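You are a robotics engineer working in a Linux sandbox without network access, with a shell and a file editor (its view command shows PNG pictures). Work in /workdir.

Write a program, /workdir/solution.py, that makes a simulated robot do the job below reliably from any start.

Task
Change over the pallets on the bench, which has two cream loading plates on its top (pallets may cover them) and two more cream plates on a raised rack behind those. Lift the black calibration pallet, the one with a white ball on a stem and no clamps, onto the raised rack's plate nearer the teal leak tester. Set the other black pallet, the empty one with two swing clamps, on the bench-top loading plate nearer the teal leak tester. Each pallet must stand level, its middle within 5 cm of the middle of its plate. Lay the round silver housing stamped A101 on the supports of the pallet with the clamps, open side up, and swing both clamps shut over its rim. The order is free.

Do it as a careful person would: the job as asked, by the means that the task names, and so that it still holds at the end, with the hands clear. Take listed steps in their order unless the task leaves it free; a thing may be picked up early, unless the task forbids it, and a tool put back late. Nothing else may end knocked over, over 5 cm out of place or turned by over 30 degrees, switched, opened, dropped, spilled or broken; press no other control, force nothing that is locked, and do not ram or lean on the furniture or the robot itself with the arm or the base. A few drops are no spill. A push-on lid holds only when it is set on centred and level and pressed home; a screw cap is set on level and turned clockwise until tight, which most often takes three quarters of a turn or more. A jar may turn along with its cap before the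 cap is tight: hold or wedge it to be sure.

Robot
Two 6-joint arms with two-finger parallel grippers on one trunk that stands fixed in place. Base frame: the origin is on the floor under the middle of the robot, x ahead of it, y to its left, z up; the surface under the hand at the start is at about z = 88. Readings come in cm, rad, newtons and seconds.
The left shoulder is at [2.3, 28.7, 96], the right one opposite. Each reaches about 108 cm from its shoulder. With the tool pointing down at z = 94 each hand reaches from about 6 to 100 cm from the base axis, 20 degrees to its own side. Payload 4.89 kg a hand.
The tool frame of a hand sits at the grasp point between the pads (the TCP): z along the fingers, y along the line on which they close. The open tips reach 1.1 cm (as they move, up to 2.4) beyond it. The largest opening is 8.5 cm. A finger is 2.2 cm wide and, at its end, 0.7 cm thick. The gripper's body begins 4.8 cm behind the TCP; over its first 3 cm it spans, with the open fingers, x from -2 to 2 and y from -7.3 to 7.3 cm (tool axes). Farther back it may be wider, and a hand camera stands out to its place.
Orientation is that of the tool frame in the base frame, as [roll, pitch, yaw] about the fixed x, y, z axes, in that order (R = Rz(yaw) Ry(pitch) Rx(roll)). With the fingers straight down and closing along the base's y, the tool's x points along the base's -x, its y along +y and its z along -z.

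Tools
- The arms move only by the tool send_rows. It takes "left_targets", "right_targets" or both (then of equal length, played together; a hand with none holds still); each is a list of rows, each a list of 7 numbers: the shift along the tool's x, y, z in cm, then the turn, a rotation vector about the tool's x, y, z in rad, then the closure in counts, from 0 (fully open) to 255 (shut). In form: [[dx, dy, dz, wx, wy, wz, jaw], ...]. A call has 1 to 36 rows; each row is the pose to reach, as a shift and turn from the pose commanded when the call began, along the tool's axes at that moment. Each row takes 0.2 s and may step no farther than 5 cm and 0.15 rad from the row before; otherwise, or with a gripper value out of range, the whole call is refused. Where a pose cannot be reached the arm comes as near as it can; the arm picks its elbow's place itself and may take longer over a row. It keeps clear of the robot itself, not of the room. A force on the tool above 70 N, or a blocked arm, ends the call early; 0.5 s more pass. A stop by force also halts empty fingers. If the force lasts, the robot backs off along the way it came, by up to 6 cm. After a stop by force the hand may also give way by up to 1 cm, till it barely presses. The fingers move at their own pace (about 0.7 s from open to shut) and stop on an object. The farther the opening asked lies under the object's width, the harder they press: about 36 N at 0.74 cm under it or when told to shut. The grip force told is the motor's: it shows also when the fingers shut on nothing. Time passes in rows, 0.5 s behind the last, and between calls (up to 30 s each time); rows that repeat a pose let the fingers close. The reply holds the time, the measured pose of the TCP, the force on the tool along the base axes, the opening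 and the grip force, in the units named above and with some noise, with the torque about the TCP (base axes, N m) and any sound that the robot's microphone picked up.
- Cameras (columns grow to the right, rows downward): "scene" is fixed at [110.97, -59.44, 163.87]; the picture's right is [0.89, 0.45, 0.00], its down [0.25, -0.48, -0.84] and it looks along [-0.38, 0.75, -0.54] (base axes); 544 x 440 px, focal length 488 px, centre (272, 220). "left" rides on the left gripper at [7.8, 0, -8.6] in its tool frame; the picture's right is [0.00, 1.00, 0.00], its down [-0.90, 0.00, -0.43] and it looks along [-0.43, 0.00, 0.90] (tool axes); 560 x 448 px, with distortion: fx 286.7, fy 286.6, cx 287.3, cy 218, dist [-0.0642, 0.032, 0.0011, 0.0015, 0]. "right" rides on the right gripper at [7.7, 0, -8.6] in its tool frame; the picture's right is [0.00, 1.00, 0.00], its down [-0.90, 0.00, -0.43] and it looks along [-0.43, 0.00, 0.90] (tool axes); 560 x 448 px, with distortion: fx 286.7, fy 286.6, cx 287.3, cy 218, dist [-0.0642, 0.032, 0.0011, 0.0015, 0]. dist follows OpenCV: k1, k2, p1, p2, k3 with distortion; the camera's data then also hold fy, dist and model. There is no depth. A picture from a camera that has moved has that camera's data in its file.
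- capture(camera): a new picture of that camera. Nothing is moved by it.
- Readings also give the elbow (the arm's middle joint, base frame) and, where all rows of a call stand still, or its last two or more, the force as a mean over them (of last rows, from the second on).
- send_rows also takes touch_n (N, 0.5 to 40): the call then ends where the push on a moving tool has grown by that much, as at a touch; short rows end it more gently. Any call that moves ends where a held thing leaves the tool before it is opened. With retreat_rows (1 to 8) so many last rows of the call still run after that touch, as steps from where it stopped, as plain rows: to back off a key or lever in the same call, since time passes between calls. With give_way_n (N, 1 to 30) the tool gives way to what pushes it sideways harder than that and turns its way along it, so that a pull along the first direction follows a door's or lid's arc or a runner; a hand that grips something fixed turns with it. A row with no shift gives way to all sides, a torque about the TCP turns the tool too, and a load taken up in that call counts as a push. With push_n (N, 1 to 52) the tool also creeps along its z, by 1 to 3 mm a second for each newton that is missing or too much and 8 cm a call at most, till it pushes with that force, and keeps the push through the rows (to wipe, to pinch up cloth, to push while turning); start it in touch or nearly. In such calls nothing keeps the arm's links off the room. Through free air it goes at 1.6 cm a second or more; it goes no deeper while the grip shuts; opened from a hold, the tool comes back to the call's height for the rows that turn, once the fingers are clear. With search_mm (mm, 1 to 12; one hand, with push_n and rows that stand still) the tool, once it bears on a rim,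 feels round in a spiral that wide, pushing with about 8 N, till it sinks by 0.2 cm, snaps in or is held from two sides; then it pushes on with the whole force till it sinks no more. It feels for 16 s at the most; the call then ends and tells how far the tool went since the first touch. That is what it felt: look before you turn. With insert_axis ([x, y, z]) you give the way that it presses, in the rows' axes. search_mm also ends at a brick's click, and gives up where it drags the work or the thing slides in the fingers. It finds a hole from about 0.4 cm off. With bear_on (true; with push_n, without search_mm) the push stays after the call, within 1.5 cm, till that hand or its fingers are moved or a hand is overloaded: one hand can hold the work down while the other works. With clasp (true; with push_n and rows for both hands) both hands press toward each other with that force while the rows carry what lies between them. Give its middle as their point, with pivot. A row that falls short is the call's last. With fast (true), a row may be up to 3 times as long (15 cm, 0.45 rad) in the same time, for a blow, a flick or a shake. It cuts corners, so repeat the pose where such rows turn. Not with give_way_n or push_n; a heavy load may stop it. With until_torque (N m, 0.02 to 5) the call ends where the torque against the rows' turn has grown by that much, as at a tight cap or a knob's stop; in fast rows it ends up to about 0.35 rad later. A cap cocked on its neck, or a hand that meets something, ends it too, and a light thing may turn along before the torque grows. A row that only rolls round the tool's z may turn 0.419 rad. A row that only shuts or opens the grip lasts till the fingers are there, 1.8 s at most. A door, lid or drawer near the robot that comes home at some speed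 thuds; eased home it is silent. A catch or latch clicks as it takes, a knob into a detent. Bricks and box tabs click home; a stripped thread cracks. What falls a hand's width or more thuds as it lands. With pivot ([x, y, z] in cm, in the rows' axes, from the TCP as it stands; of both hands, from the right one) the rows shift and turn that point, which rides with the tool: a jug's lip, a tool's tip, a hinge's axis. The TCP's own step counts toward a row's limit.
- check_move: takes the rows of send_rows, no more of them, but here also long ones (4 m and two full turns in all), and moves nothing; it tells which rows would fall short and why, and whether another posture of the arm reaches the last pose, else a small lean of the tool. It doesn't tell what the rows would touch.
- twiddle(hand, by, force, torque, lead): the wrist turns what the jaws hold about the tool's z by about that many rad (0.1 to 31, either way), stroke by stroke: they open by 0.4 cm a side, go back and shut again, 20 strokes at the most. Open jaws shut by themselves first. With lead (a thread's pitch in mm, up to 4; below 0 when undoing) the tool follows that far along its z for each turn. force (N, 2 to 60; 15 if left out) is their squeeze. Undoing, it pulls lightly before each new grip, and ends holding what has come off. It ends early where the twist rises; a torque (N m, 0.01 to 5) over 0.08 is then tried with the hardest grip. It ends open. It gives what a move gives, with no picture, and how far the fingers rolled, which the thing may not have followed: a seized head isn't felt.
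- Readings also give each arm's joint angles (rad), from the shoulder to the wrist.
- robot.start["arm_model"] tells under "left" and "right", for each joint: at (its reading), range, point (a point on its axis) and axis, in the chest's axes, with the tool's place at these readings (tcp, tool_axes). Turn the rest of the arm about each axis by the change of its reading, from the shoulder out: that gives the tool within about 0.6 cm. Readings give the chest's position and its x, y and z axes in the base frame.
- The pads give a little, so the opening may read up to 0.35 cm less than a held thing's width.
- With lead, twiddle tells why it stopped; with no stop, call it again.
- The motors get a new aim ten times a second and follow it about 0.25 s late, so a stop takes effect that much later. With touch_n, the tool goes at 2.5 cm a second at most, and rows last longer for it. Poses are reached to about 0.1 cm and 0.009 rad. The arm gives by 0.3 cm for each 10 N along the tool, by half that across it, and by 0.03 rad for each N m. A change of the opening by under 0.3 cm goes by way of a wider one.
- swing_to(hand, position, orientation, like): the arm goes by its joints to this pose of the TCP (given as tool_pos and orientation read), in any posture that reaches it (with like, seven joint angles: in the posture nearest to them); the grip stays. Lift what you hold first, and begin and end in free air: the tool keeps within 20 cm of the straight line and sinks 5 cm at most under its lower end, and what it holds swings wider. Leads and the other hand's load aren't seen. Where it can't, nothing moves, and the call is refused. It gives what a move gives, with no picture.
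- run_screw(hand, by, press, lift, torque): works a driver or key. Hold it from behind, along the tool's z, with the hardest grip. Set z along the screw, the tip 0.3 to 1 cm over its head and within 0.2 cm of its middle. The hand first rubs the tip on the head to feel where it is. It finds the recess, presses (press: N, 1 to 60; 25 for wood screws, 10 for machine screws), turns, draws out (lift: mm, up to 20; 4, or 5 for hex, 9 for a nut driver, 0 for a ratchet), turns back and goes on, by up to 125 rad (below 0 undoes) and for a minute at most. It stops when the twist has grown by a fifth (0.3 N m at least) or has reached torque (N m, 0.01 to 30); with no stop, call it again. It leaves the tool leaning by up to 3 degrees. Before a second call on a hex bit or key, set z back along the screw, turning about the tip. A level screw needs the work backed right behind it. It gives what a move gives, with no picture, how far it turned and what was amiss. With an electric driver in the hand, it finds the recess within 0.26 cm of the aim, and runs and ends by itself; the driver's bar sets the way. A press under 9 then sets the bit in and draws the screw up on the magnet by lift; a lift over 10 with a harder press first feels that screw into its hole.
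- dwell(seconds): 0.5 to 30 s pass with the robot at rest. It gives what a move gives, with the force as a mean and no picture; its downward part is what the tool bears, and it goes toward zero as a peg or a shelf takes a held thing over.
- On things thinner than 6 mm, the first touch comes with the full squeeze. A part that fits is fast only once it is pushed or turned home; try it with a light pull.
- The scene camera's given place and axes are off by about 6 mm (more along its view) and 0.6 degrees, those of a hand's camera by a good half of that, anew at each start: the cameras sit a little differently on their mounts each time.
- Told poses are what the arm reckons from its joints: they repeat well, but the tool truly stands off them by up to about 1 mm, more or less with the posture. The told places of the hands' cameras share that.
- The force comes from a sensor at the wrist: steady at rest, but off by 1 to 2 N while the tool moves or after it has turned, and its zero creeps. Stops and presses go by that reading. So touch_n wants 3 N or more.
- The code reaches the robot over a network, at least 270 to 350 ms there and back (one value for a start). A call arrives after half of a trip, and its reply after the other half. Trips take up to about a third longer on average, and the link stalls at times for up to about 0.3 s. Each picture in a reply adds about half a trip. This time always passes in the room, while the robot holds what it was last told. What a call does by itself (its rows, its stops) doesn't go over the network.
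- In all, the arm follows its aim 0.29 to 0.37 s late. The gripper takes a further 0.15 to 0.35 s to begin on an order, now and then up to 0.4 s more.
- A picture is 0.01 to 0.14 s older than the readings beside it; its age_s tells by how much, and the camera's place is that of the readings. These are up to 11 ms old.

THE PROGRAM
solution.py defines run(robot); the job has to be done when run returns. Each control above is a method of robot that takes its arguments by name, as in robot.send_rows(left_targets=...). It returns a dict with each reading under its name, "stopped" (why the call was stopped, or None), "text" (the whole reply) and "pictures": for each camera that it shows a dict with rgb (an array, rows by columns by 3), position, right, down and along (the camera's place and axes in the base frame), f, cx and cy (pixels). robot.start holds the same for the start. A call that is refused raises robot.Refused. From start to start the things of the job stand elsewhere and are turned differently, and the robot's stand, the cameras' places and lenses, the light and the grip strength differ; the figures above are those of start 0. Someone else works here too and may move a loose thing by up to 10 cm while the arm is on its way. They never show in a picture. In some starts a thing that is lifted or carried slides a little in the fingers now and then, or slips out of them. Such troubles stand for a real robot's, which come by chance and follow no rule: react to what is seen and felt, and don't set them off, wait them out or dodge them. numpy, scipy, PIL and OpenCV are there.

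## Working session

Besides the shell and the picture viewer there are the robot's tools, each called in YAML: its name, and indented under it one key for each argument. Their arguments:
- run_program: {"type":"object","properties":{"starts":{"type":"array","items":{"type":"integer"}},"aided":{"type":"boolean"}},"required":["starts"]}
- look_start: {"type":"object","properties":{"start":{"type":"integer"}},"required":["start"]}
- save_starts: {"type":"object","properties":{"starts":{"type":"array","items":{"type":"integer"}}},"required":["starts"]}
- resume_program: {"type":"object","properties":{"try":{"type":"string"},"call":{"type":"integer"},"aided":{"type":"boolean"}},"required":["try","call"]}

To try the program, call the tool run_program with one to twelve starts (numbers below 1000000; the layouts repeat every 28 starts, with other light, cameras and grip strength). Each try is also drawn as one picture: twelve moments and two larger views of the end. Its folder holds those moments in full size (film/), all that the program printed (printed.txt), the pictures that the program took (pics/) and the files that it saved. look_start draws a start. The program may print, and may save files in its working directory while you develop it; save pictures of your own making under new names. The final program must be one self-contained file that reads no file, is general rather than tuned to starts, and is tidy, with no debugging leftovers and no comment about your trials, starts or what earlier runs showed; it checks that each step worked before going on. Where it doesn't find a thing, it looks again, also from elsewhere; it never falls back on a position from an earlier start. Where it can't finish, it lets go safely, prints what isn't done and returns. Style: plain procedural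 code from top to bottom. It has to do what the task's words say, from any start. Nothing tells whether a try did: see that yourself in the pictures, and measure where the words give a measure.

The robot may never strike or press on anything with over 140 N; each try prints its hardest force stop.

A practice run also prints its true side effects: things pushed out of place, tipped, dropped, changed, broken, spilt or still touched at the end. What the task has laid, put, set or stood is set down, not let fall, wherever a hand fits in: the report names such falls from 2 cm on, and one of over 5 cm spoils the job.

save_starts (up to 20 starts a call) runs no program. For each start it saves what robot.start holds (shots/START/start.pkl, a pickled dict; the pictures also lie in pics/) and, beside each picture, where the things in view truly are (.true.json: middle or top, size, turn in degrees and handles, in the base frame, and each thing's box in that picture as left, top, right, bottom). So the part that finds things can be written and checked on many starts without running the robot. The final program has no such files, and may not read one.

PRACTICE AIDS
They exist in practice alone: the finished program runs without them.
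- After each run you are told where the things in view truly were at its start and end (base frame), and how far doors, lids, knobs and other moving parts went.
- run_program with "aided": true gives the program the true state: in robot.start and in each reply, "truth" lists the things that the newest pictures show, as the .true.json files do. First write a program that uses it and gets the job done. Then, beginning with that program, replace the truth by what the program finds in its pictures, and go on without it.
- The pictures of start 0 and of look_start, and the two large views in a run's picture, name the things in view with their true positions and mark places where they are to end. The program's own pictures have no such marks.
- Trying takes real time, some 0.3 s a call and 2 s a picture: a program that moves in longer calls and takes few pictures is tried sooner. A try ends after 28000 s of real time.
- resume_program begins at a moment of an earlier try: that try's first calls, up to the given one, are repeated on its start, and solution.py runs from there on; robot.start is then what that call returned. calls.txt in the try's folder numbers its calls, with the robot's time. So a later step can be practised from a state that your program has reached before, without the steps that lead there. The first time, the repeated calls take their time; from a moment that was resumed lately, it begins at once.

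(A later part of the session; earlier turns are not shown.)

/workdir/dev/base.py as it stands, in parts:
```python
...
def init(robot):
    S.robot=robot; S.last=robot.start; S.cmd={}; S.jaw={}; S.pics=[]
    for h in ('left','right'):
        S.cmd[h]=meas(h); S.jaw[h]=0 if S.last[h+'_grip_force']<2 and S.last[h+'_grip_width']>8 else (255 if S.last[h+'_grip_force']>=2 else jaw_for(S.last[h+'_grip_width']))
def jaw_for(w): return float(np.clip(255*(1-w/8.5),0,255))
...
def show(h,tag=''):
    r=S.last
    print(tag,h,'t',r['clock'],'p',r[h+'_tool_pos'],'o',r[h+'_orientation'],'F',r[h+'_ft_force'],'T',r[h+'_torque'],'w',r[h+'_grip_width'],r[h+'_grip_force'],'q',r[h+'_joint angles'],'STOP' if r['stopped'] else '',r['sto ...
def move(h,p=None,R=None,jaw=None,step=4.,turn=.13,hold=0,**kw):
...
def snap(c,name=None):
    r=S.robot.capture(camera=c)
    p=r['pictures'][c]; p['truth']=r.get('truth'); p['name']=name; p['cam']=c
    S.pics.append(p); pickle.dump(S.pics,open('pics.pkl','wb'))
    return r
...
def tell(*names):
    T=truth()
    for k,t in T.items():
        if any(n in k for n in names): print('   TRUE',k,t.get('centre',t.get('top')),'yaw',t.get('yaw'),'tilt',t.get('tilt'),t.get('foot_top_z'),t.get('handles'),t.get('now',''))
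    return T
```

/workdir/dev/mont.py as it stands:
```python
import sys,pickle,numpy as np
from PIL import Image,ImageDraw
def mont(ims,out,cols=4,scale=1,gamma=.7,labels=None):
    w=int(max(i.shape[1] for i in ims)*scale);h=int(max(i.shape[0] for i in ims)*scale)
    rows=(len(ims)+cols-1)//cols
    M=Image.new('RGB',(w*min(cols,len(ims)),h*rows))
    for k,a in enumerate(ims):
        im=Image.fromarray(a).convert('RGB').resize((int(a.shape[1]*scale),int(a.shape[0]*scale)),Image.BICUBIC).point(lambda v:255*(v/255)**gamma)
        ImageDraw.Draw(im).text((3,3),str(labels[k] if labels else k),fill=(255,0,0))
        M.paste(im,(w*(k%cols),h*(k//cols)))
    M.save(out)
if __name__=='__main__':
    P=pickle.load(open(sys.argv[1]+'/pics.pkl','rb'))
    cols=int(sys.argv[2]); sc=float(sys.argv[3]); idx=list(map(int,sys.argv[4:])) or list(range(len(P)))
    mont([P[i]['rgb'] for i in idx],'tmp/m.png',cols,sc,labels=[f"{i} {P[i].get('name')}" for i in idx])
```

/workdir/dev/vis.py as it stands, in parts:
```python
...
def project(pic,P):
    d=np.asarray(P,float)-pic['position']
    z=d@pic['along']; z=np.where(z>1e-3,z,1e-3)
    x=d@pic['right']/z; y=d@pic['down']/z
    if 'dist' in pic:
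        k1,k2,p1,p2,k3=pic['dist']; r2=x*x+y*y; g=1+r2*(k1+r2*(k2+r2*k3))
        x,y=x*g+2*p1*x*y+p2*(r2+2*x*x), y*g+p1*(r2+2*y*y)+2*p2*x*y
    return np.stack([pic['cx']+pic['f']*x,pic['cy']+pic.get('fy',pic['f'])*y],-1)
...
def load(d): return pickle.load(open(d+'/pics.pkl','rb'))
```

```bash
cd /workdir; cat > dev/kin.py <<'E'
import numpy as np,pickle
from scipy.spatial.transform import Rotation as Rot
from scipy.optimize import least_squares
M=pickle.load(open('/workdir/shots/0/start.pkl','rb'))['arm_model']
def fk(h,q,pts=False):
    m=M[h]; R=np.eye(3); t=np.array([0,0,96.]); P=[]
    for a,p,ax,qq in zip(m['at'],m['point'],m['axis'],q):
        P.append(R@p+t)
        Q=Rot.from_rotvec(np.array(ax)*(qq-a)).as_matrix()
        t=t+R@(p-Q@p); R=R@Q
    if pts: return np.array(P)
    return R@m['tcp']+t, R@np.array(m['tool_axes']).T
def ori(yaw=0.,lean=0.,roll=0.):
    return Rot.from_euler('z',yaw,degrees=True).as_matrix()@Rot.from_euler('y',-lean,degrees=True).as_matrix()@np.diag([-1.,1,-1])@Rot.from_euler('z',roll,degrees=True).as_matrix()
def ik(h,p,R,q0=None):
    q0=np.array(M[h]['at'] if q0 is None else q0)
    def f(q):
        a,A=fk(h,q); return np.r_[a-p,30*Rot.from_matrix(A.T@R).as_rotvec(),1e-3*(q-q0)]
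    s=least_squares(f,q0); return s.x,np.linalg.norm(s.fun[:6])
E
cat > tmp/a.py <<'E'
import sys; sys.path.insert(0,'dev')
from kin import *
np.set_printoptions(precision=2,suppress=True)
print(fk('left',[-0.14,0.304,0.0,2.016,2.981,1.112,-0.518])[0])
for yaw in (0,-20,-35,-50):
  for lean in (20,25,30,35,40):
    print(yaw,lean,[ (z,)+tuple(round(float(v),2) for v in (lambda r:(r[0][3],r[1]))(ik('left',[102.5,27.5,z],ori(yaw,lean)))) for z in (109.3,111,113)])
E
python3 tmp/a.py
```

```text
[71.39 26.86 98.86]
0 20 [(109.3, -0.0, 2.89), (111, -0.0, 3.4), (113, -0.0, 4.02)]
0 25 [(109.3, -0.0, 1.29), (111, -0.0, 1.79), (113, -0.0, 2.41)]
0 30 [(109.3, 0.18, 0.0), (111, -0.0, 0.22), (113, -0.0, 0.83)]
0 35 [(109.3, 0.47, 0.0), (111, 0.4, 0.0), (113, 0.29, 0.0)]
0 40 [(109.3, 0.63, 0.0), (111, 0.58, 0.0), (113, 0.51, 0.0)]
-20 20 [(109.3, -0.0, 2.95), (111, -0.0, 3.46), (113, -0.0, 4.08)]
-20 25 [(109.3, -0.0, 1.35), (111, -0.0, 1.85), (113, -0.0, 2.47)]
-20 30 [(109.3, 0.16, 0.0), (111, -0.0, 0.28), (113, -0.0, 0.89)]
-20 35 [(109.3, 0.46, 0.0), (111, 0.39, 0.0), (113, 0.28, 0.0)]
-20 40 [(109.3, 0.62, 0.0), (111, 0.58, 0.0), (113, 0.51, 0.0)]
-35 20 [(109.3, -0.0, 3.51), (111, -0.0, 4.01), (113, -0.0, 4.63)]
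-35 25 [(109.3, -0.0, 2.04), (111, -0.0, 2.54), (113, -0.0, 3.15)]
-35 30 [(109.3, -0.0, 0.59), (111, -0.0, 1.09), (113, -0.0, 1.69)]
-35 35 [(109.3, 0.32, 0.0), (111, 0.2, 0.0), (113, -0.0, 0.27)]
-35 40 [(109.3, 0.52, 0.0), (111, 0.46, 0.0), (113, 0.37, 0.0)]
-50 20 [(109.3, -0.0, 4.47), (111, -0.0, 4.97), (113, -0.0, 5.58)]
-50 25 [(109.3, -0.0, 3.22), (111, -0.0, 3.72), (113, -0.0, 4.33)]
-50 30 [(109.3, -0.0, 2.0), (111, -0.0, 2.49), (113, -0.0, 3.09)]
-50 35 [(109.3, -0.0, 0.81), (111, -0.0, 1.28), (113, -0.0, 1.87)]
-50 40 [(109.3, 0.21, 0.0), (111, -0.0, 0.12), (113, -0.0, 0.69)]
```

```bash
cd /workdir; sed -i "s/,'q',r\[h+'_joint angles'\],'STOP' if r\['stopped'\] else '',r\['stopped'\] or '')/,(r['stopped'] or '')[:80])/" dev/base.py
cat > dev/e3.py <<'E'
Z=np.array([0,0,1.])
def run(robot):
    init(robot)
    move('right',[25,-65,130])
    h='left'
    for p,R in [([62,15,122],ori(0,0)),([70,15,118],ori(-90,-10)),([70,15,118],ori(90,-10)),([60,15,112],ori(0,0)),([92,22,122],ori(0,22))]:
        move(h,p,R); snap(h,'cal')
    R=ori(-20,35)
    g=np.array([70.5,27.5,97.4])-.5*R[:,2]
    move(h,g-R[:,2]*14,R,jaw=jaw_for(4)); snap(h,'pre')
    move(h,g,step=2); snap(h,'at')
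    move(h,jaw=255,hold=2); snap(h,'shut')
    move(h,g+2*Z,step=.5,hold=3); snap(h); tell('calib')
    move(h,g+15*Z,step=1.5,hold=3); snap(h); tell('calib')
    g2=g+[32.3,0,11.8]
    move(h,g2+3.2*Z,step=1.5,hold=3); snap(h); tell('calib')
    move(h,g2+1.2*Z,step=.5,hold=3); snap(h); tell('calib')
    move(h,g2-1*Z,touch_n=20,step=.2); snap(h); tell('calib')
    move(h,jaw=jaw_for(4)); tell('calib')
    move(h,g2-R[:,2]*12); snap(h,'cal placed'); tell('calib')
    move(h,[66,27.5,115],ori(0,-10),jaw=0); snap(h,'plate')
    move(h,[66,2.5,112],ori(0,-10)); snap(h,'fix')
    R=ori(-90,0)
    g=np.array([70.5,2.5,96.0])
    move(h,g+12*Z,R); snap(h,'fix pre')
    move(h,g+4*Z,R); snap(h,'fix pre')
    move(h,g,touch_n=8); snap(h,'fix at')
    move(h,jaw=255,hold=2); snap(h,'shut')
    move(h,g+3*Z,step=.5,hold=3); snap(h); tell('fixture')
    g2=g+[0,25,0]
    move(h,g2+3*Z,step=1.5,hold=3); snap(h); tell('fixture')
    move(h,g2-1*Z,touch_n=20,step=.2); snap(h); tell('fixture')
    move(h,jaw=0); tell('fixture')
    move(h,g2+14*Z); snap(h,'fix placed'); tell('fixture')
    # housing
    a=np.radians(126); u=np.array([np.cos(a),np.sin(a),0]); R=ori(126-90)
    g=np.array([37.5,2.0,90.9])+9.9*u
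    move(h,g+20*Z,R,jaw=jaw_for(5)); snap(h,'h pre')
    move(h,g+5*Z); snap(h,'h pre')
    move(h,g,touch_n=8); snap(h,'h at')
    move(h,jaw=255,hold=2); snap(h,'shut'); tell('housing')
    move(h,g+3*Z,step=.5,hold=3); snap(h); tell('housing')
    move(h,g+18*Z,step=1.5,hold=3); snap(h); tell('housing')
E
cat dev/base.py dev/e3.py > solution.py
```

```text
(no output)
```

run_program:
  starts: [0]
  aided: true

```text
start 0: the program ran to its end; ended at 147 s after 81 calls; force stops 0; side effects: rack housing is still touched; picture: runs/005_start0/film.png
truly, at the start (base frame, cm): calibration pallet middle [67.9, 27.5, 95.3], turned -90.0 degrees; left buffer slot top [102.8, 27.5, 101.0], turned -90.0 degrees; fixture pallet middle [67.9, 2.5, 94.7], turned -90.0 degrees; left loading station top [70.5, 27.5, 89.2], turned -90.0 degrees; cast housing middle [37.5, 2.0, 89.7], turned -180.0 degrees; seat of pallet twenty-two top [70.5, 2.5, 96.7], turned -90.0 degrees; left swing clamp of pallet twenty-two middle [79.7, 10.2, 101.6], turned to 95.0 degrees (shut 0.0, open 95.0); right swing clamp of pallet twenty-two middle [61.3, -5.2, 101.6], turned to 95.0 degrees (shut 0.0, open 95.0); probe plunger middle [78.0, -30.0, 104.2], slid to -0.0 (shut 0.0, open 6.0); probe carriage middle [84.1, -29.8, 114.7], slid to 0.0 (shut 0.0, open 9.0)
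truly, at the end (base frame, cm): calibration pallet middle [100.0, 27.3, 107.6], turned -95.0 degrees; left buffer slot top [102.8, 27.5, 101.0], turned -90.0 degrees; fixture pallet middle [67.9, 2.5, 94.7], turned -90.0 degrees; left loading station top [70.5, 27.5, 89.2], turned -90.0 degrees; cast housing middle [37.1, 2.4, 106.1], turned -180.0 degrees; seat of pallet twenty-two top [70.5, 2.5, 96.7], turned -90.0 degrees; left swing clamp of pallet twenty-two middle [79.7, 10.2, 101.6], turned to 95.0 degrees (shut 0.0, open 95.0); right swing clamp of pallet twenty-two middle [61.3, -5.2, 101.6], turned to 95.0 degrees (shut 0.0, open 95.0)
truly, parts that move: left swing clamp of pallet twenty-two turns from 0 (shut) to 95 (open) degrees: 95 at the start, 95 to 95 on the way, 95 at the end; right swing clamp of pallet twenty-two turns from 0 (shut) to 95 (open) degrees: 95 at the start, 95 to 95 on the way, 95 at the end; probe plunger slides from 0 (shut) to 60 (open) mm: -0 at the start, -0 to -0 on the way, -0 at the end; probe carriage slides from 0 (shut) to 90 (open) mm: 0 at the start, 0 to 0 on the way, 0 at the end; lid latch turns from 0 (shut) to 95 (open) degrees: 0 at the start, 0 to 0 on the way, 0 at the end; tester reset button slides from 0 (shut) to 3 (open) mm: -0 at the start, -0 to -0 on the way, -0 at the end; leak test button slides from 0 (shut) to 3 (open) mm: -0 at the start, -0 to -0 on the way, -0 at the end; leak tester lid turns from 0 (shut) to 100 (open) degrees: -0 at the start, -0 to -0 on the way, -0 at the end
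] w 8.51 0.0 
move left t 79.0 p [70.84, 2.32, 98.01] o [-3.141, 0.004, 1.572] F [-1.7, -0.7, 1.1] T [0.04, 0.12, 0.02] w 8.51 0.3 stopped in row 1 (left hand): the force on the tool changed by as much as was as
move left t 82.2 p [70.53, 2.32, 98.88] o [-3.141, 0.004, 1.57] F [-15.9, 3.1, 17.8] T [0.08, 0.5, 0.01] w 7.13 34.8 
move left t 84.5 p [70.5, 2.39, 99.87] o [3.142, 0.007, 1.573] F [-3.3, 0.9, 5.0] T [-0.02, -0.21, -0.01] w 2.84 6.6 stopped in row 5 (left hand): the held thing left the tool; the commanded pose i
   TRUE fixture pallet [67.9, 2.5, 94.7] yaw -90.0 tilt 0 [89.2, 100.1] [[55.3, 2.5, 90.9]] 
move left t 87.0 p [70.53, 3.76, 99.9] o [3.138, 0.01, 1.574] F [-0.4, 0.8, 1.7] T [0.07, -0.02, -0.02] w 0.0 27.0 stopped in row 3 (left hand): the held thing left the tool; the commanded pose i
   TRUE fixture pallet [67.9, 2.5, 94.7] yaw -90.0 tilt 0 [89.2, 100.1] [[55.3, 2.5, 90.9]] 
move left t 116.7 p [70.48, 27.29, 94.87] o [3.136, 0.014, 1.573] F [-0.4, -0.2, -0.1] T [0.01, -0.05, -0.01] w 0.0 27.5 
   TRUE fixture pallet [67.9, 2.5, 94.7] yaw -90.0 tilt 0 [89.2, 100.1] [[55.3, 2.5, 90.9]] 
move left t 119.8 p [70.48, 27.29, 94.87] o [3.136, 0.014, 1.573] F [-0.1, -0.5, 0.1] T [0.07, -0.01, -0.01] w 8.48 0.0 
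   TRUE fixture pallet [67.9, 2.5, 94.7] yaw -90.0 tilt 0 [89.2, 100.1] [[55.3, 2.5, 90.9]] 
move left t 122.3 p [70.51, 27.33, 109.88] o [3.135, 0.014, 1.573] F [-1.0, -0.1, 0.2] T [0.0, -0.12, -0.01] w 8.48 0.0 
   TRUE fixture pallet [67.9, 2.5, 94.7] yaw -90.0 tilt 0 [89.2, 100.1] [[55.3, 2.5, 90.9]] 
move left t 127.8 p [31.69, 9.92, 110.76] o [-3.138, 0.0, -2.517] F [-0.4, 0.0, -1.5] T [0.06, -0.26, 0.09] w 5.0 0.0 
move left t 130.2 p [31.71, 9.86, 95.81] o [-3.14, -0.002, -2.517] F [0.1, -0.6, -2.0] T [0.12, -0.19, 0.12] w 5.0 0.1 
move left t 133.7 p [31.74, 9.85, 90.86] o [-3.138, -0.002, -2.517] F [-0.1, -0.2, 0.1] T [0.02, -0.01, 0.0] w 5.0 0.0 
move left t 136.7 p [31.69, 9.83, 90.92] o [-3.11, 0.0, -2.513] F [1.7, -0.4, 2.7] T [-0.8, -0.55, 0.18] w 1.28 35.9 
   TRUE cast housing [37.3, 2.2, 89.7] yaw -180.0 tilt 0 [88.0, 91.4] None 
move left t 140.7 p [31.67, 9.87, 93.73] o [3.14, -0.002, -2.518] F [-0.8, 0.3, -3.4] T [0.09, 0.08, -0.07] w 1.01 35.9 
   TRUE cast housing [37.0, 2.4, 91.1] yaw -180.0 tilt 9 [87.2, 95.0] None 
move left t 145.7 p [31.71, 9.9, 108.81] o [-3.14, -0.002, -2.517] F [0.3, 0.1, -5.9] T [0.38, 0.3, 0.0] w 1.01 35.9 
   TRUE cast housing [37.1, 2.4, 106.1] yaw -180.0 tilt 9 [102.1, 110.2] None
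```

```bash
cd /workdir; cut -c1-170 runs/005_start0/printed.txt | sed -n 7,29p; python3 dev/mont.py runs/005_start0 5 0.7 5 6 7 8 10 12 14 16 19 21 23 24 25 26 27 36 37 38 39 43
```

```text
move left t 28.7 p [61.99, 30.19, 109.05] o [3.14, 0.611, 2.789] F [-0.2, -0.5, -1.1] T [0.06, -0.09, 0.06] w 3.96 0.1 
move left t 31.9 p [69.51, 27.48, 97.64] o [3.14, 0.607, 2.789] F [-0.4, -0.3, -1.0] T [0.02, -0.12, 0.07] w 3.96 0.0 
move left t 34.6 p [69.58, 27.79, 97.63] o [3.136, 0.607, 2.793] F [2.9, 7.5, -0.9] T [0.14, -0.06, 0.15] w 0.95 35.9 
move left t 37.6 p [69.42, 27.42, 98.76] o [-3.138, 0.593, 2.792] F [-4.3, -0.3, -20.3] T [0.12, 0.17, 0.04] w 0.95 35.6 
   TRUE calibration pallet [67.7, 27.2, 96.2] yaw -93.0 tilt 5 [88.6, 103.7] [[55.6, 27.8, 90.7]] 
move left t 42.1 p [69.57, 27.55, 112.6] o [-3.141, 0.607, 2.789] F [0.0, -0.7, -21.9] T [0.13, -0.26, 0.06] w 0.95 35.7 
   TRUE calibration pallet [68.1, 27.3, 109.4] yaw -95.0 tilt 5 [101.8, 117.0] [[56.0, 28.2, 103.9]] 
move left t 50.2 p [101.84, 27.47, 112.48] o [-3.141, 0.605, 2.79] F [0.3, -0.2, -21.8] T [0.1, -0.21, 0.03] w 0.95 35.1 
   TRUE calibration pallet [100.4, 27.2, 109.3] yaw -95.0 tilt 5 [101.7, 116.9] [[88.3, 28.1, 103.8]] 
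move left t 53.8 p [101.74, 27.46, 111.34] o [3.14, 0.609, 2.789] F [3.6, -0.5, -7.7] T [0.14, 0.0, 0.04] w 0.95 35.8 
   TRUE calibration pallet [100.3, 27.2, 108.1] yaw -95.0 tilt 5 [100.6, 115.7] [[88.2, 28.2, 102.7]] 
move left t 57.3 p [101.58, 27.46, 110.66] o [-3.141, 0.6, 2.789] F [-2.1, -1.4, -11.7] T [0.13, 0.02, -0.03] w 0.95 35.8 stopped in row 7 (left hand): the force on the t
   TRUE calibration pallet [100.0, 27.3, 107.6] yaw -95.0 tilt 3 [100.7, 114.5] [[87.8, 28.3, 102.6]] 
move left t 61.3 p [101.65, 27.53, 110.63] o [-3.136, 0.602, 2.79] F [0.2, -0.1, -0.3] T [-0.02, 0.0, 0.01] w 4.03 0.0 
   TRUE calibration pallet [100.0, 27.3, 107.6] yaw -95.0 tilt 3 [100.7, 114.4] [[87.8, 28.3, 102.6]] 
move left t 63.5 p [96.25, 29.97, 119.2] o [3.14, 0.609, 2.788] F [0.1, 0.2, -0.5] T [-0.03, -0.02, -0.01] w 4.03 0.1 
   TRUE calibration pallet [100.0, 27.3, 107.6] yaw -95.0 tilt 3 [100.7, 114.4] [[87.8, 28.3, 102.6]] 
move left t 67.2 p [66.22, 27.4, 114.71] o [-3.136, -0.162, -3.138] F [0.5, 0.2, 0.6] T [-0.04, 0.06, -0.04] w 8.51 0.0 
move left t 70.1 p [66.31, 2.4, 111.68] o [-3.138, -0.166, -3.138] F [1.4, -0.5, 0.5] T [0.02, 0.19, -0.04] w 8.51 0.0 
move left t 74.3 p [70.9, 2.38, 107.73] o [3.136, 0.003, 1.571] F [0.0, 0.2, 1.9] T [-0.09, 0.14, -0.09] w 8.51 0.1 
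move left t 76.2 p [70.92, 2.34, 99.76] o [3.138, 0.003, 1.572] F [-0.2, -0.1, 1.7] T [-0.03, 0.1, -0.08] w 8.51 0.0 
move left t 79.0 p [70.84, 2.32, 98.01] o [-3.141, 0.004, 1.572] F [-1.7, -0.7, 1.1] T [0.04, 0.12, 0.02] w 8.51 0.3 stopped in row 1 (left hand): the force on the tool c
move left t 82.2 p [70.53, 2.32, 98.88] o [-3.141, 0.004, 1.57] F [-15.9, 3.1, 17.8] T [0.08, 0.5, 0.01] w 7.13 34.8 
```

View /workdir/tmp/m.png

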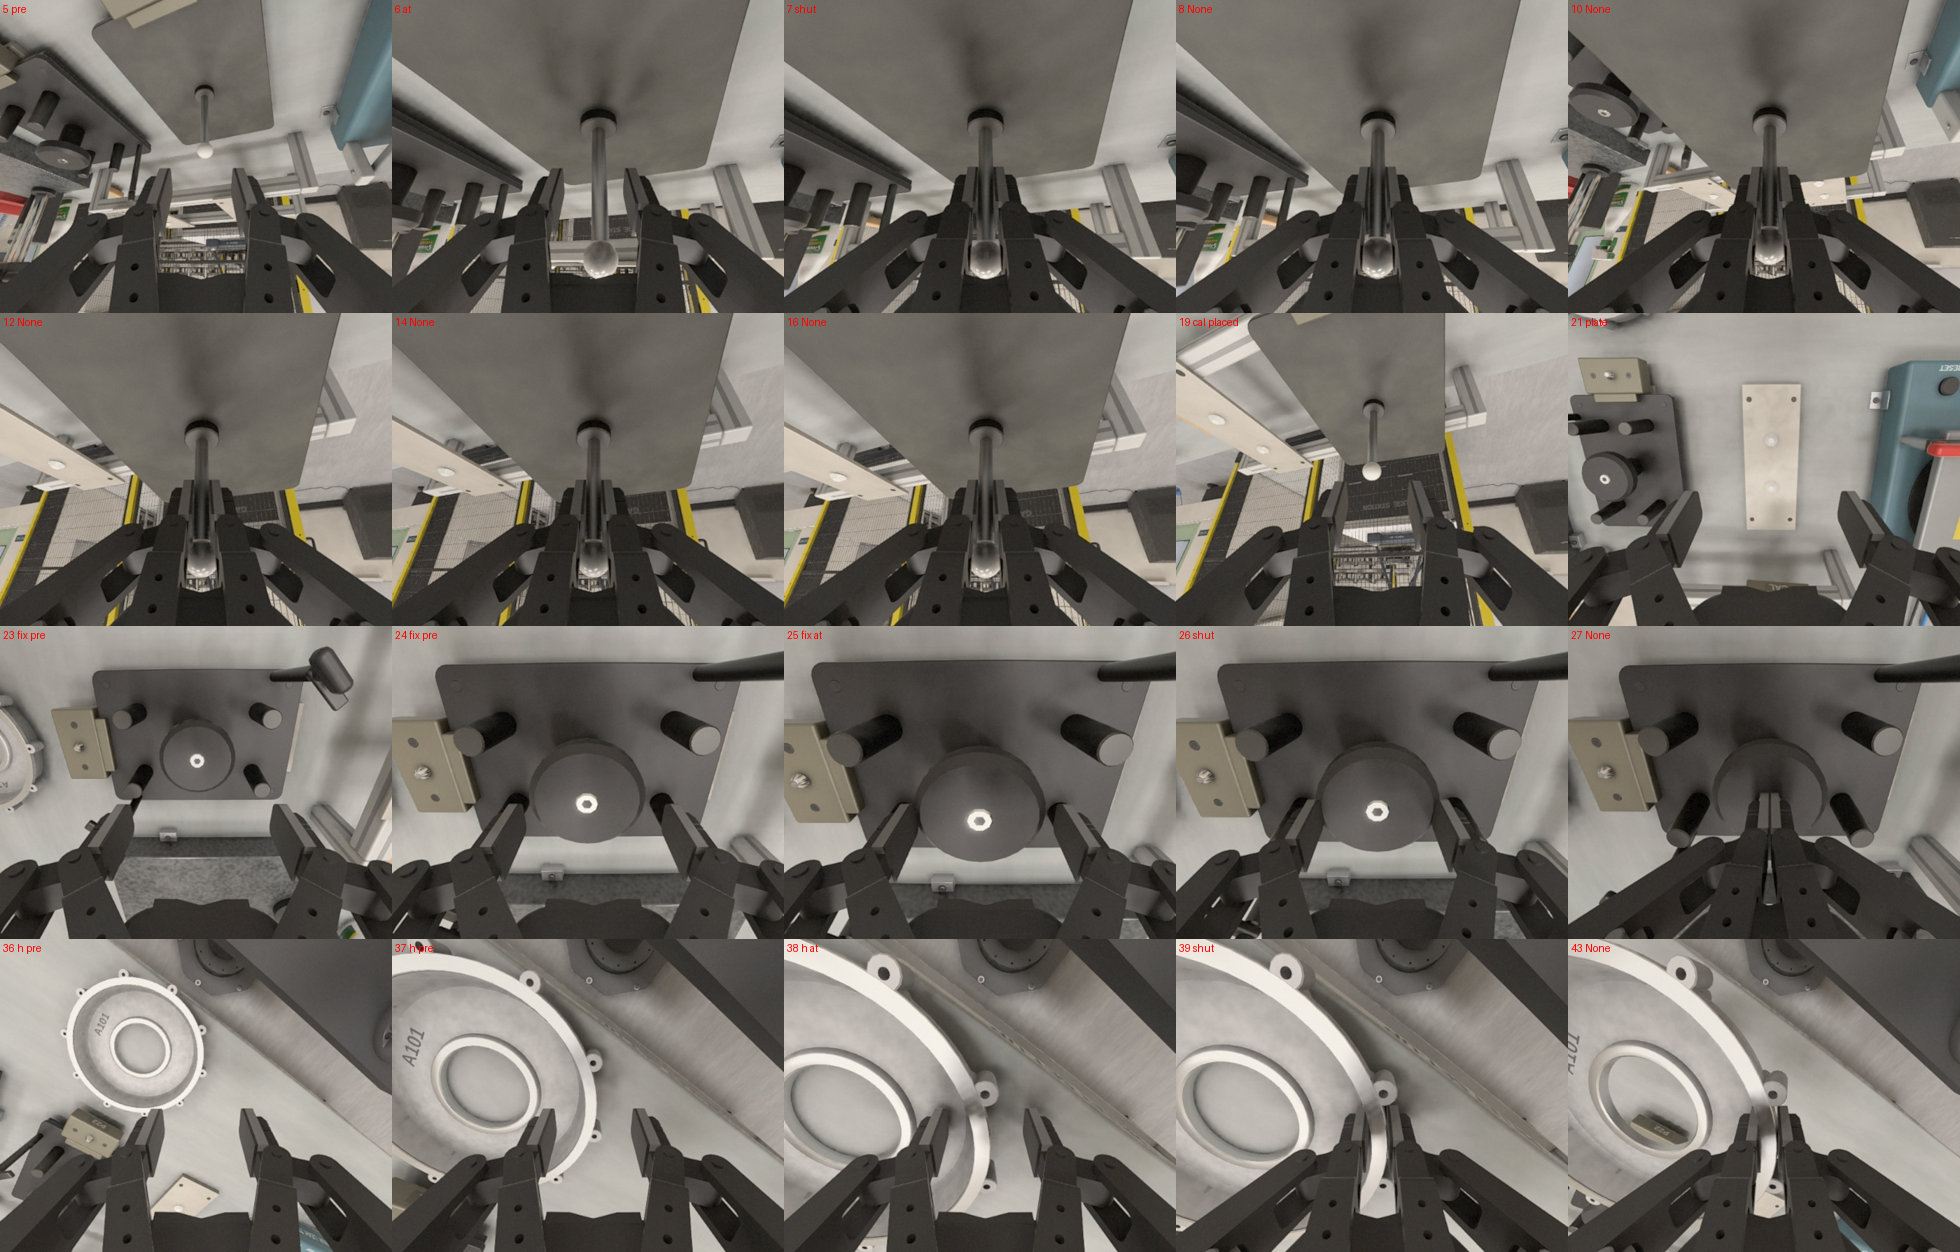

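```bash
cd /workdir; cat > dev/dims.py <<'E'
import sys; sys.path.insert(0,'dev')
from vis import *; from mont import mont
from scipy.spatial.transform import Rotation as Rot
from scipy.optimize import least_squares
from scipy import ndimage as ndi
np.set_printoptions(precision=3,suppress=True,linewidth=170)
P=load('runs/005_start0'); Q=load('runs/002_start0')
def circ(x,y,z,r,pol,n,wall=0):
    a=np.arange(n)*2*np.pi/n; c,s=np.cos(a),np.sin(a); o=np.ones(n)
    return np.c_[x+r*c,y+r*s,z*o,c,s,0*o,pol*o,wall*o]
def rect(x0,x1,w,z,m,pol,nx,ny,wall=1):
    R=[]
    for s in(-1,1):
        R+=[[x,s*w,z,0,s,0,pol,wall] for x in np.linspace(x0+m,x1-m,nx)]
        R+=[[x1 if s>0 else x0,y,z,s,0,0,pol,wall] for y in np.linspace(m-w,w-m,ny)]
    return np.array(R)
D=dict(pl=12.5,pw=8.8,pz=1.6,b0=-17.7,bw=4.5,bz=2.9,sx=-15.2,sy=2.8,sr=.4,sz=2.9,hz=8.1,hr=.75,mz=8.1,mr=3.5,ox=7.2,oy=3.9,oz=7.5,orr=.9,cz=2.4,cr=1.3,
  tl=14,tw=5,tx=12,ty=3.7,tr=.45,tz=0,rz=3.4,ro=10,ri=9.2,kz=1.2,ki=4.,ko=4.7,lr=10.5,lh=.25,lz=3.4,tx2=12.)
def pallet(d):
    a=rect(-d['pl'],d['pl'],d['pw'],d['pz'],1.5,1,20,14); a=a[~((a[:,3]<0)&(abs(a[:,1])<5.5))]
    b=rect(d['b0'],-13,d['bw'],d['bz'],.5,1,5,9); b=b[b[:,3]<=0]
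    return np.vstack([a,b]+[circ(d['sx'],s*d['sy'],d['sz'],d['sr'],1,8) for s in(-1,1)])
def fix(d): return np.vstack([pallet(d),circ(0,0,d['hz'],d['hr'],-1,12),circ(0,0,d['mz'],d['mr'],-1,24)]+[circ(a*d['ox'],b*d['oy'],d['oz'],d['orr'],-1,10) for a in(-1,1) for b in (-1,1)])
def cal(d): return np.vstack([pallet(d)])
def plate(d): return np.vstack([rect(-d['tl'],d['tl'],d['tw'],d['tz'],.5,-1,20,8,0)]+[circ(a*d['tx'],b*d['ty'],d['tz'],d['tr'],1,8) for a in(-1,1) for b in (-1,1)])
def hous(d): return np.vstack([circ(0,0,d['rz'],d['ro'],-1,40)[np.arange(40)%4!=0],circ(0,0,d['rz'],d['ri'],1,40),circ(0,0,d['kz'],d['ki'],1,24),circ(0,0,d['kz'],d['ko'],-1,24)]+[circ(d['lr']*np.cos(a),d['lr']*np.sin(a),d['lz'],d['lh'],1,6) for a in np.arange(10)*np.pi/5])
obs=[(p,fix,[70.5,2.5,89.2]) for p in [P[i] for i in (0,1,2,3,21,22,23,24)]+[Q[2],Q[0]]]+[(p,cal,[70.5,27.5,89.2]) for p in [P[i] for i in (0,1,2,3,5)]+[Q[5]]]
obs+=[(p,plate,[102.8,y,101]) for p in (P[4],Q[6],Q[7]) for y in (2.5,27.5)]+[(P[21],plate,[70.5,27.5,89.2]),(P[34],plate,[70.5,27.5,89.2])]
obs+=[(p,hous,[37.5,2.0,88]) for p in (P[36],P[37],Q[0],Q[1],P[38])]
def fixcam(p,c):
    A=np.array([p['right'],p['down'],p['along']]).T; B=A@Rot.from_rotvec(c[3:6]/30).as_matrix()
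    return dict(p,position=p['position']+A@c[:3],right=B[:,0],down=B[:,1],along=B[:,2],f=p['f']+c[6],fy=p['fy']+c[6],cx=p['cx']+c[7],cy=p['cy']+c[8])
keys=list(D); x=np.r_[np.zeros(9),[D[k] for k in keys]]; x0=x.copy()
for reach in (9,6,4,3,2,2):
    d=dict(zip(keys,x[9:])); F=[]
    for p,m,o in obs:
        q=fixcam(p,x); E=m(d); W=E[:,:3]+o; uv=project(q,W); t=project(q,W+.01*np.cross([0,0,1],E[:,3:6]))-uv
        n=np.c_[t[:,1],-t[:,0]]; n/=np.linalg.norm(n,axis=1)[:,None]; n*=np.sign((n*(project(q,W+.01*E[:,3:6])-uv)).sum(1))[:,None]
        s=np.arange(-reach,reach+.01,.25); g=cv2.GaussianBlur(p['rgb'].astype(np.float32).mean(2),(0,0),.7)
        S=lambda k:ndi.map_coordinates(g,(uv[:,None]+(s+k)[None,:,None]*n[:,None]).transpose(2,0,1)[::-1],order=3,mode='nearest')
        G=(S(.5)-S(-.5))*E[:,6:7]; k=G.argmax(1)
        ok=(G.max(1)>3)&(k>0)&(k<len(s)-1)&(uv>5).all(1)&(uv<[555,400]).all(1)&((E[:,7]==0)|((E[:,3:6]*(q['position']-W)).sum(1)<0))&(S(0).min(1)>12)
        F.append((ok,uv+s[k][:,None]*n,n))
    def res(x):
        d=dict(zip(keys,x[9:]))
        return np.concatenate([((project(fixcam(p,x),m(d)[:,:3]+o)-t)*n).sum(1)[ok] for (p,m,o),(ok,t,n) in zip(obs,F)]+[.1*(x-x0)])
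    r=least_squares(res,x,loss='cauchy',f_scale=reach/5); x=r.x; print(reach,np.median(abs(r.fun)),x[:9])
print({k:round(v,2) for k,v in zip(keys,map(float,x[9:]))})
ims={}
for (p,m,o),(ok,t,n) in zip(obs,F):
    im=ims.setdefault(id(p),cv2.resize(p['rgb'],None,fx=2,fy=2)); uv=project(fixcam(p,x),m(d)[:,:3]+o); e=((uv-t)*n).sum(1)
    print(m.__name__,ok.sum(),len(ok),np.median(abs(e[ok])).round(2),end=' | ')
    for a,k,ee in zip(uv,ok,e):
        if abs(a).max()<2000: cv2.circle(im,tuple(np.round(a*2+.5).astype(int).tolist()),2,(0,200,0) if k and abs(ee)<.7 else (255,0,0),-1)
L=list(ims.values()); mont([L[i] for i in (1,4,6,12,16,17)],'tmp/m.png',3,.6)
E
python3 dev/dims.py
```

```text
Traceback (most recent call last):
  File "/workdir/dev/dims.py", line 47, in <module>
    r=least_squares(res,x,loss='cauchy',f_scale=reach/5); x=r.x; print(reach,np.median(abs(r.fun)),x[:9])
  File "/workdir/dev/dims.py", line 46, in res
    return np.concatenate([((project(fixcam(p,x),m(d)[:,:3]+o)-t)*n).sum(1)[ok] for (p,m,o),(ok,t,n) in zip(obs,F)]+[.1*(x-x0)])
                             ~~~~~~~~~~~~~~~~~~~~~~~~~~~~~~~~~^~
ValueError: operands could not be broadcast together with shapes (167,2) (169,2) 
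```

View /workdir/tmp/m.png

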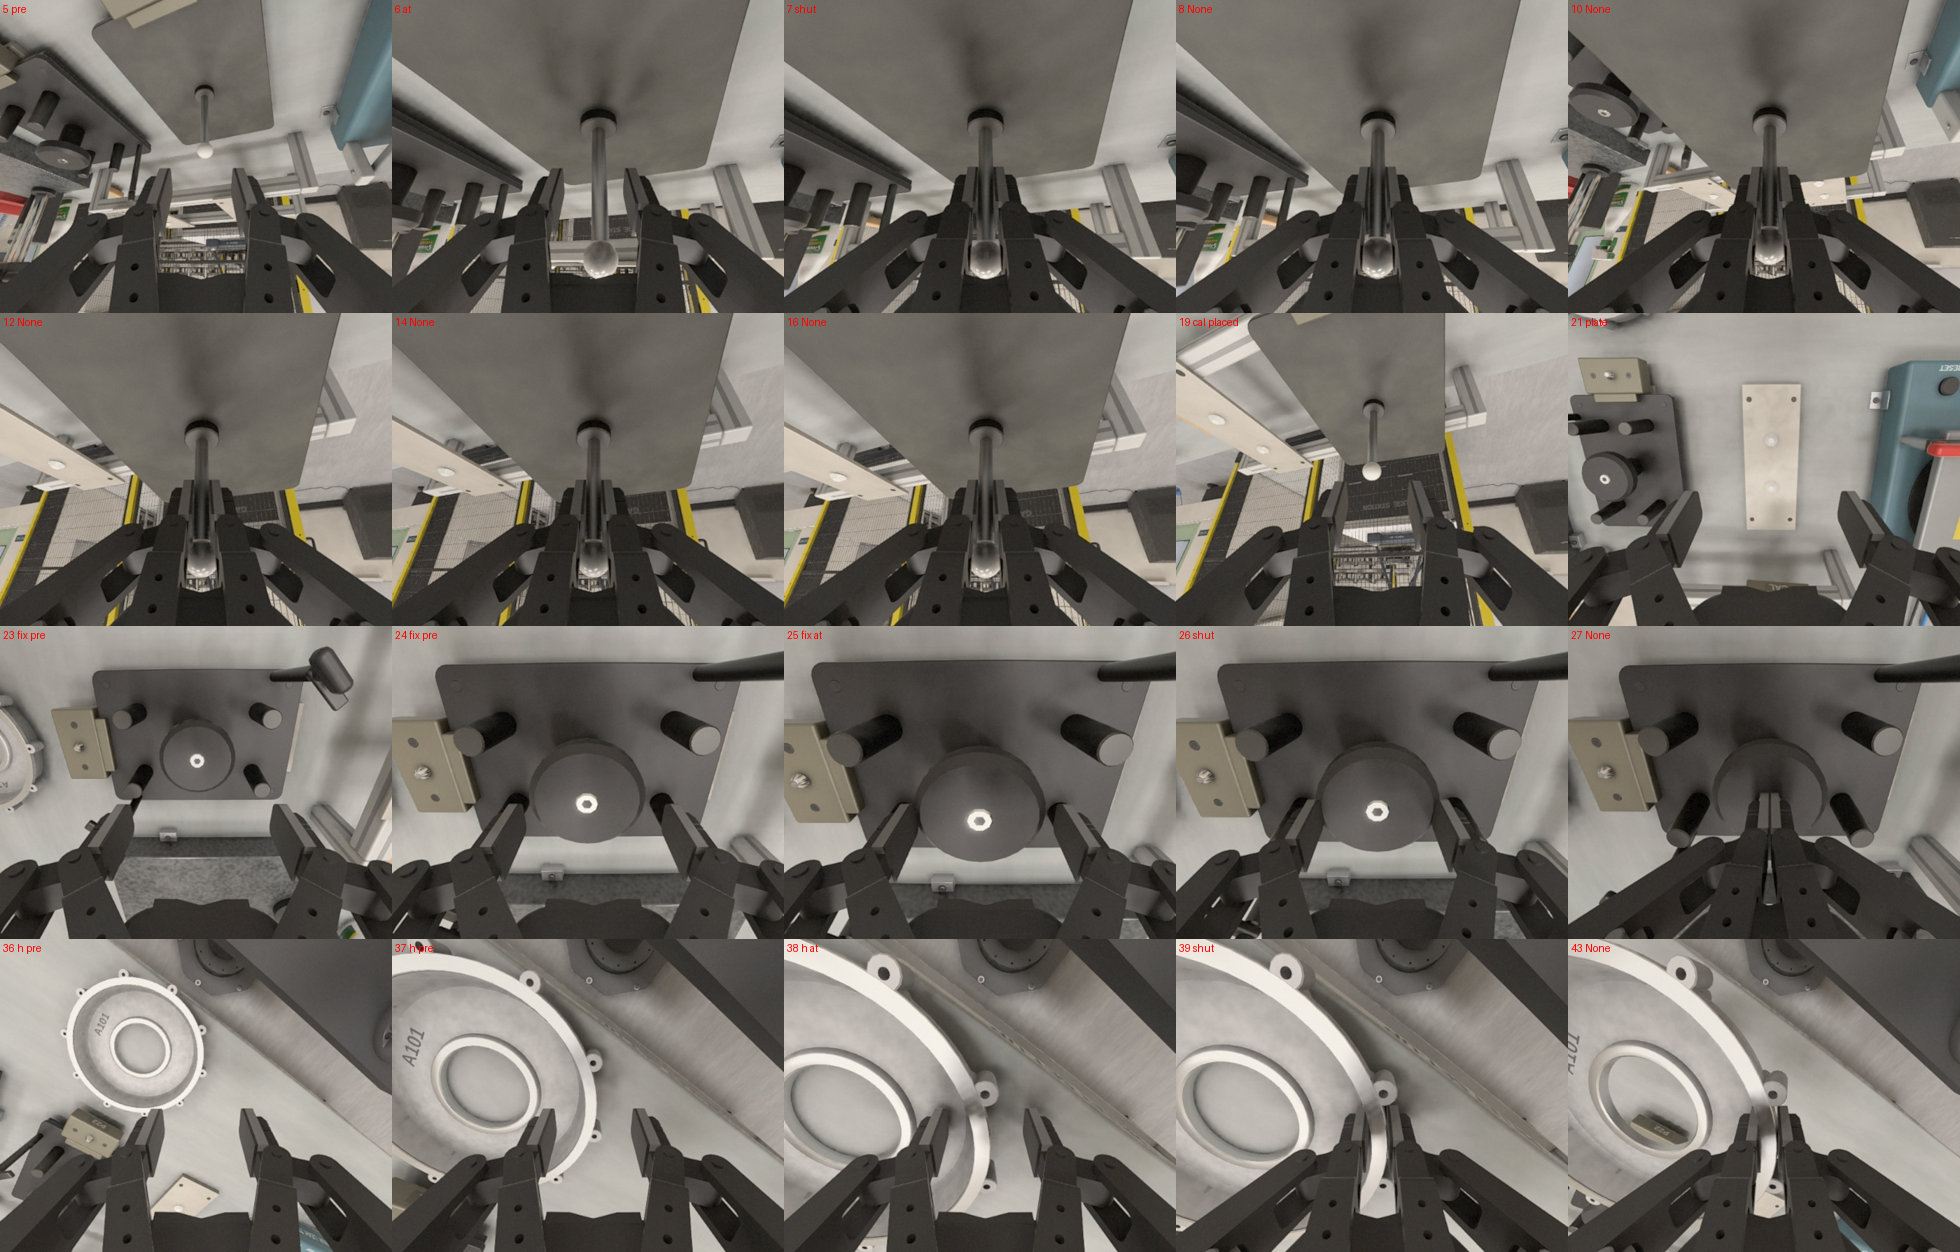

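```bash
cd /workdir; sed -i "s/(abs(a\[:,1\])<5.5)/(abs(a[:,1])<.76*(d['pw']-1.5))/" dev/dims.py; python3 dev/dims.py
```

```text
9 0.41145172069168645 [ 0.037  0.561 -0.182  0.037 -0.158  0.067 -0.126  0.111 -1.108]
6 0.2960214515556513 [ 0.051  0.572 -0.187  0.008 -0.174  0.078 -0.144  0.05  -0.721]
4 0.258415318432851 [ 0.044  0.577 -0.193  0.015 -0.173  0.077 -0.12   0.013 -0.761]
3 0.25829479597175387 [ 0.036  0.582 -0.198  0.016 -0.174  0.077 -0.084 -0.05  -0.741]
2 0.2595954031934985 [ 0.025  0.586 -0.213  0.021 -0.178  0.076 -0.013 -0.167 -0.804]
2 0.25536130110951266 [ 0.025  0.585 -0.208  0.014 -0.176  0.076 -0.029 -0.149 -0.725]
{'pl': 12.51, 'pw': 8.83, 'pz': 1.65, 'b0': -17.82, 'bw': 4.68, 'bz': 2.9, 'sx': -15.23, 'sy': 2.8, 'sr': 0.46, 'sz': 3.05, 'hz': 8.36, 'hr': 0.72, 'mz': 8.29, 'mr': 3.46, 'ox': 7.4, 'oy': 4.0, 'oz': 7.43, 'orr': 0.9, 'cz': 2.4, 'cr': 1.3, 'tl': 13.96, 'tw': 4.94, 'tx': 11.51, 'ty': 3.81, 'tr': 0.44, 'tz': -0.03, 'rz': 3.44, 'ro': 9.96, 'ri': 9.11, 'kz': 1.01, 'ki': 4.06, 'ko': 4.71, 'lr': 10.25, 'lh': 0.2, 'lz': 3.41, 'tx2': 12.0}
fix 120 169 0.26 | fix 113 169 0.73 | fix 144 169 0.49 | fix 81 169 0.22 | fix 110 169 0.23 | fix 163 169 0.24 | fix 155 169 0.5 | fix 116 169 0.36 | fix 127 169 0.24 | fix 97 169 0.25 | cal 58 93 0.24 | cal 68 93 0.51 | cal 47 93 0.5 | cal 47 93 0.49 | cal 50 93 0.22 | cal 73 93 0.24 | plate 84 88 0.22 | plate 87 88 0.24 | plate 46 88 0.23 | plate 87 88 0.24 | plate 45 88 0.53 | plate 86 88 0.24 | plate 88 88 0.24 | plate 88 88 0.5 | hous 177 178 0.26 | hous 110 178 0.46 | hous 165 178 0.28 | hous 155 178 0.25 | hous 59 178 0.42 | 
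```

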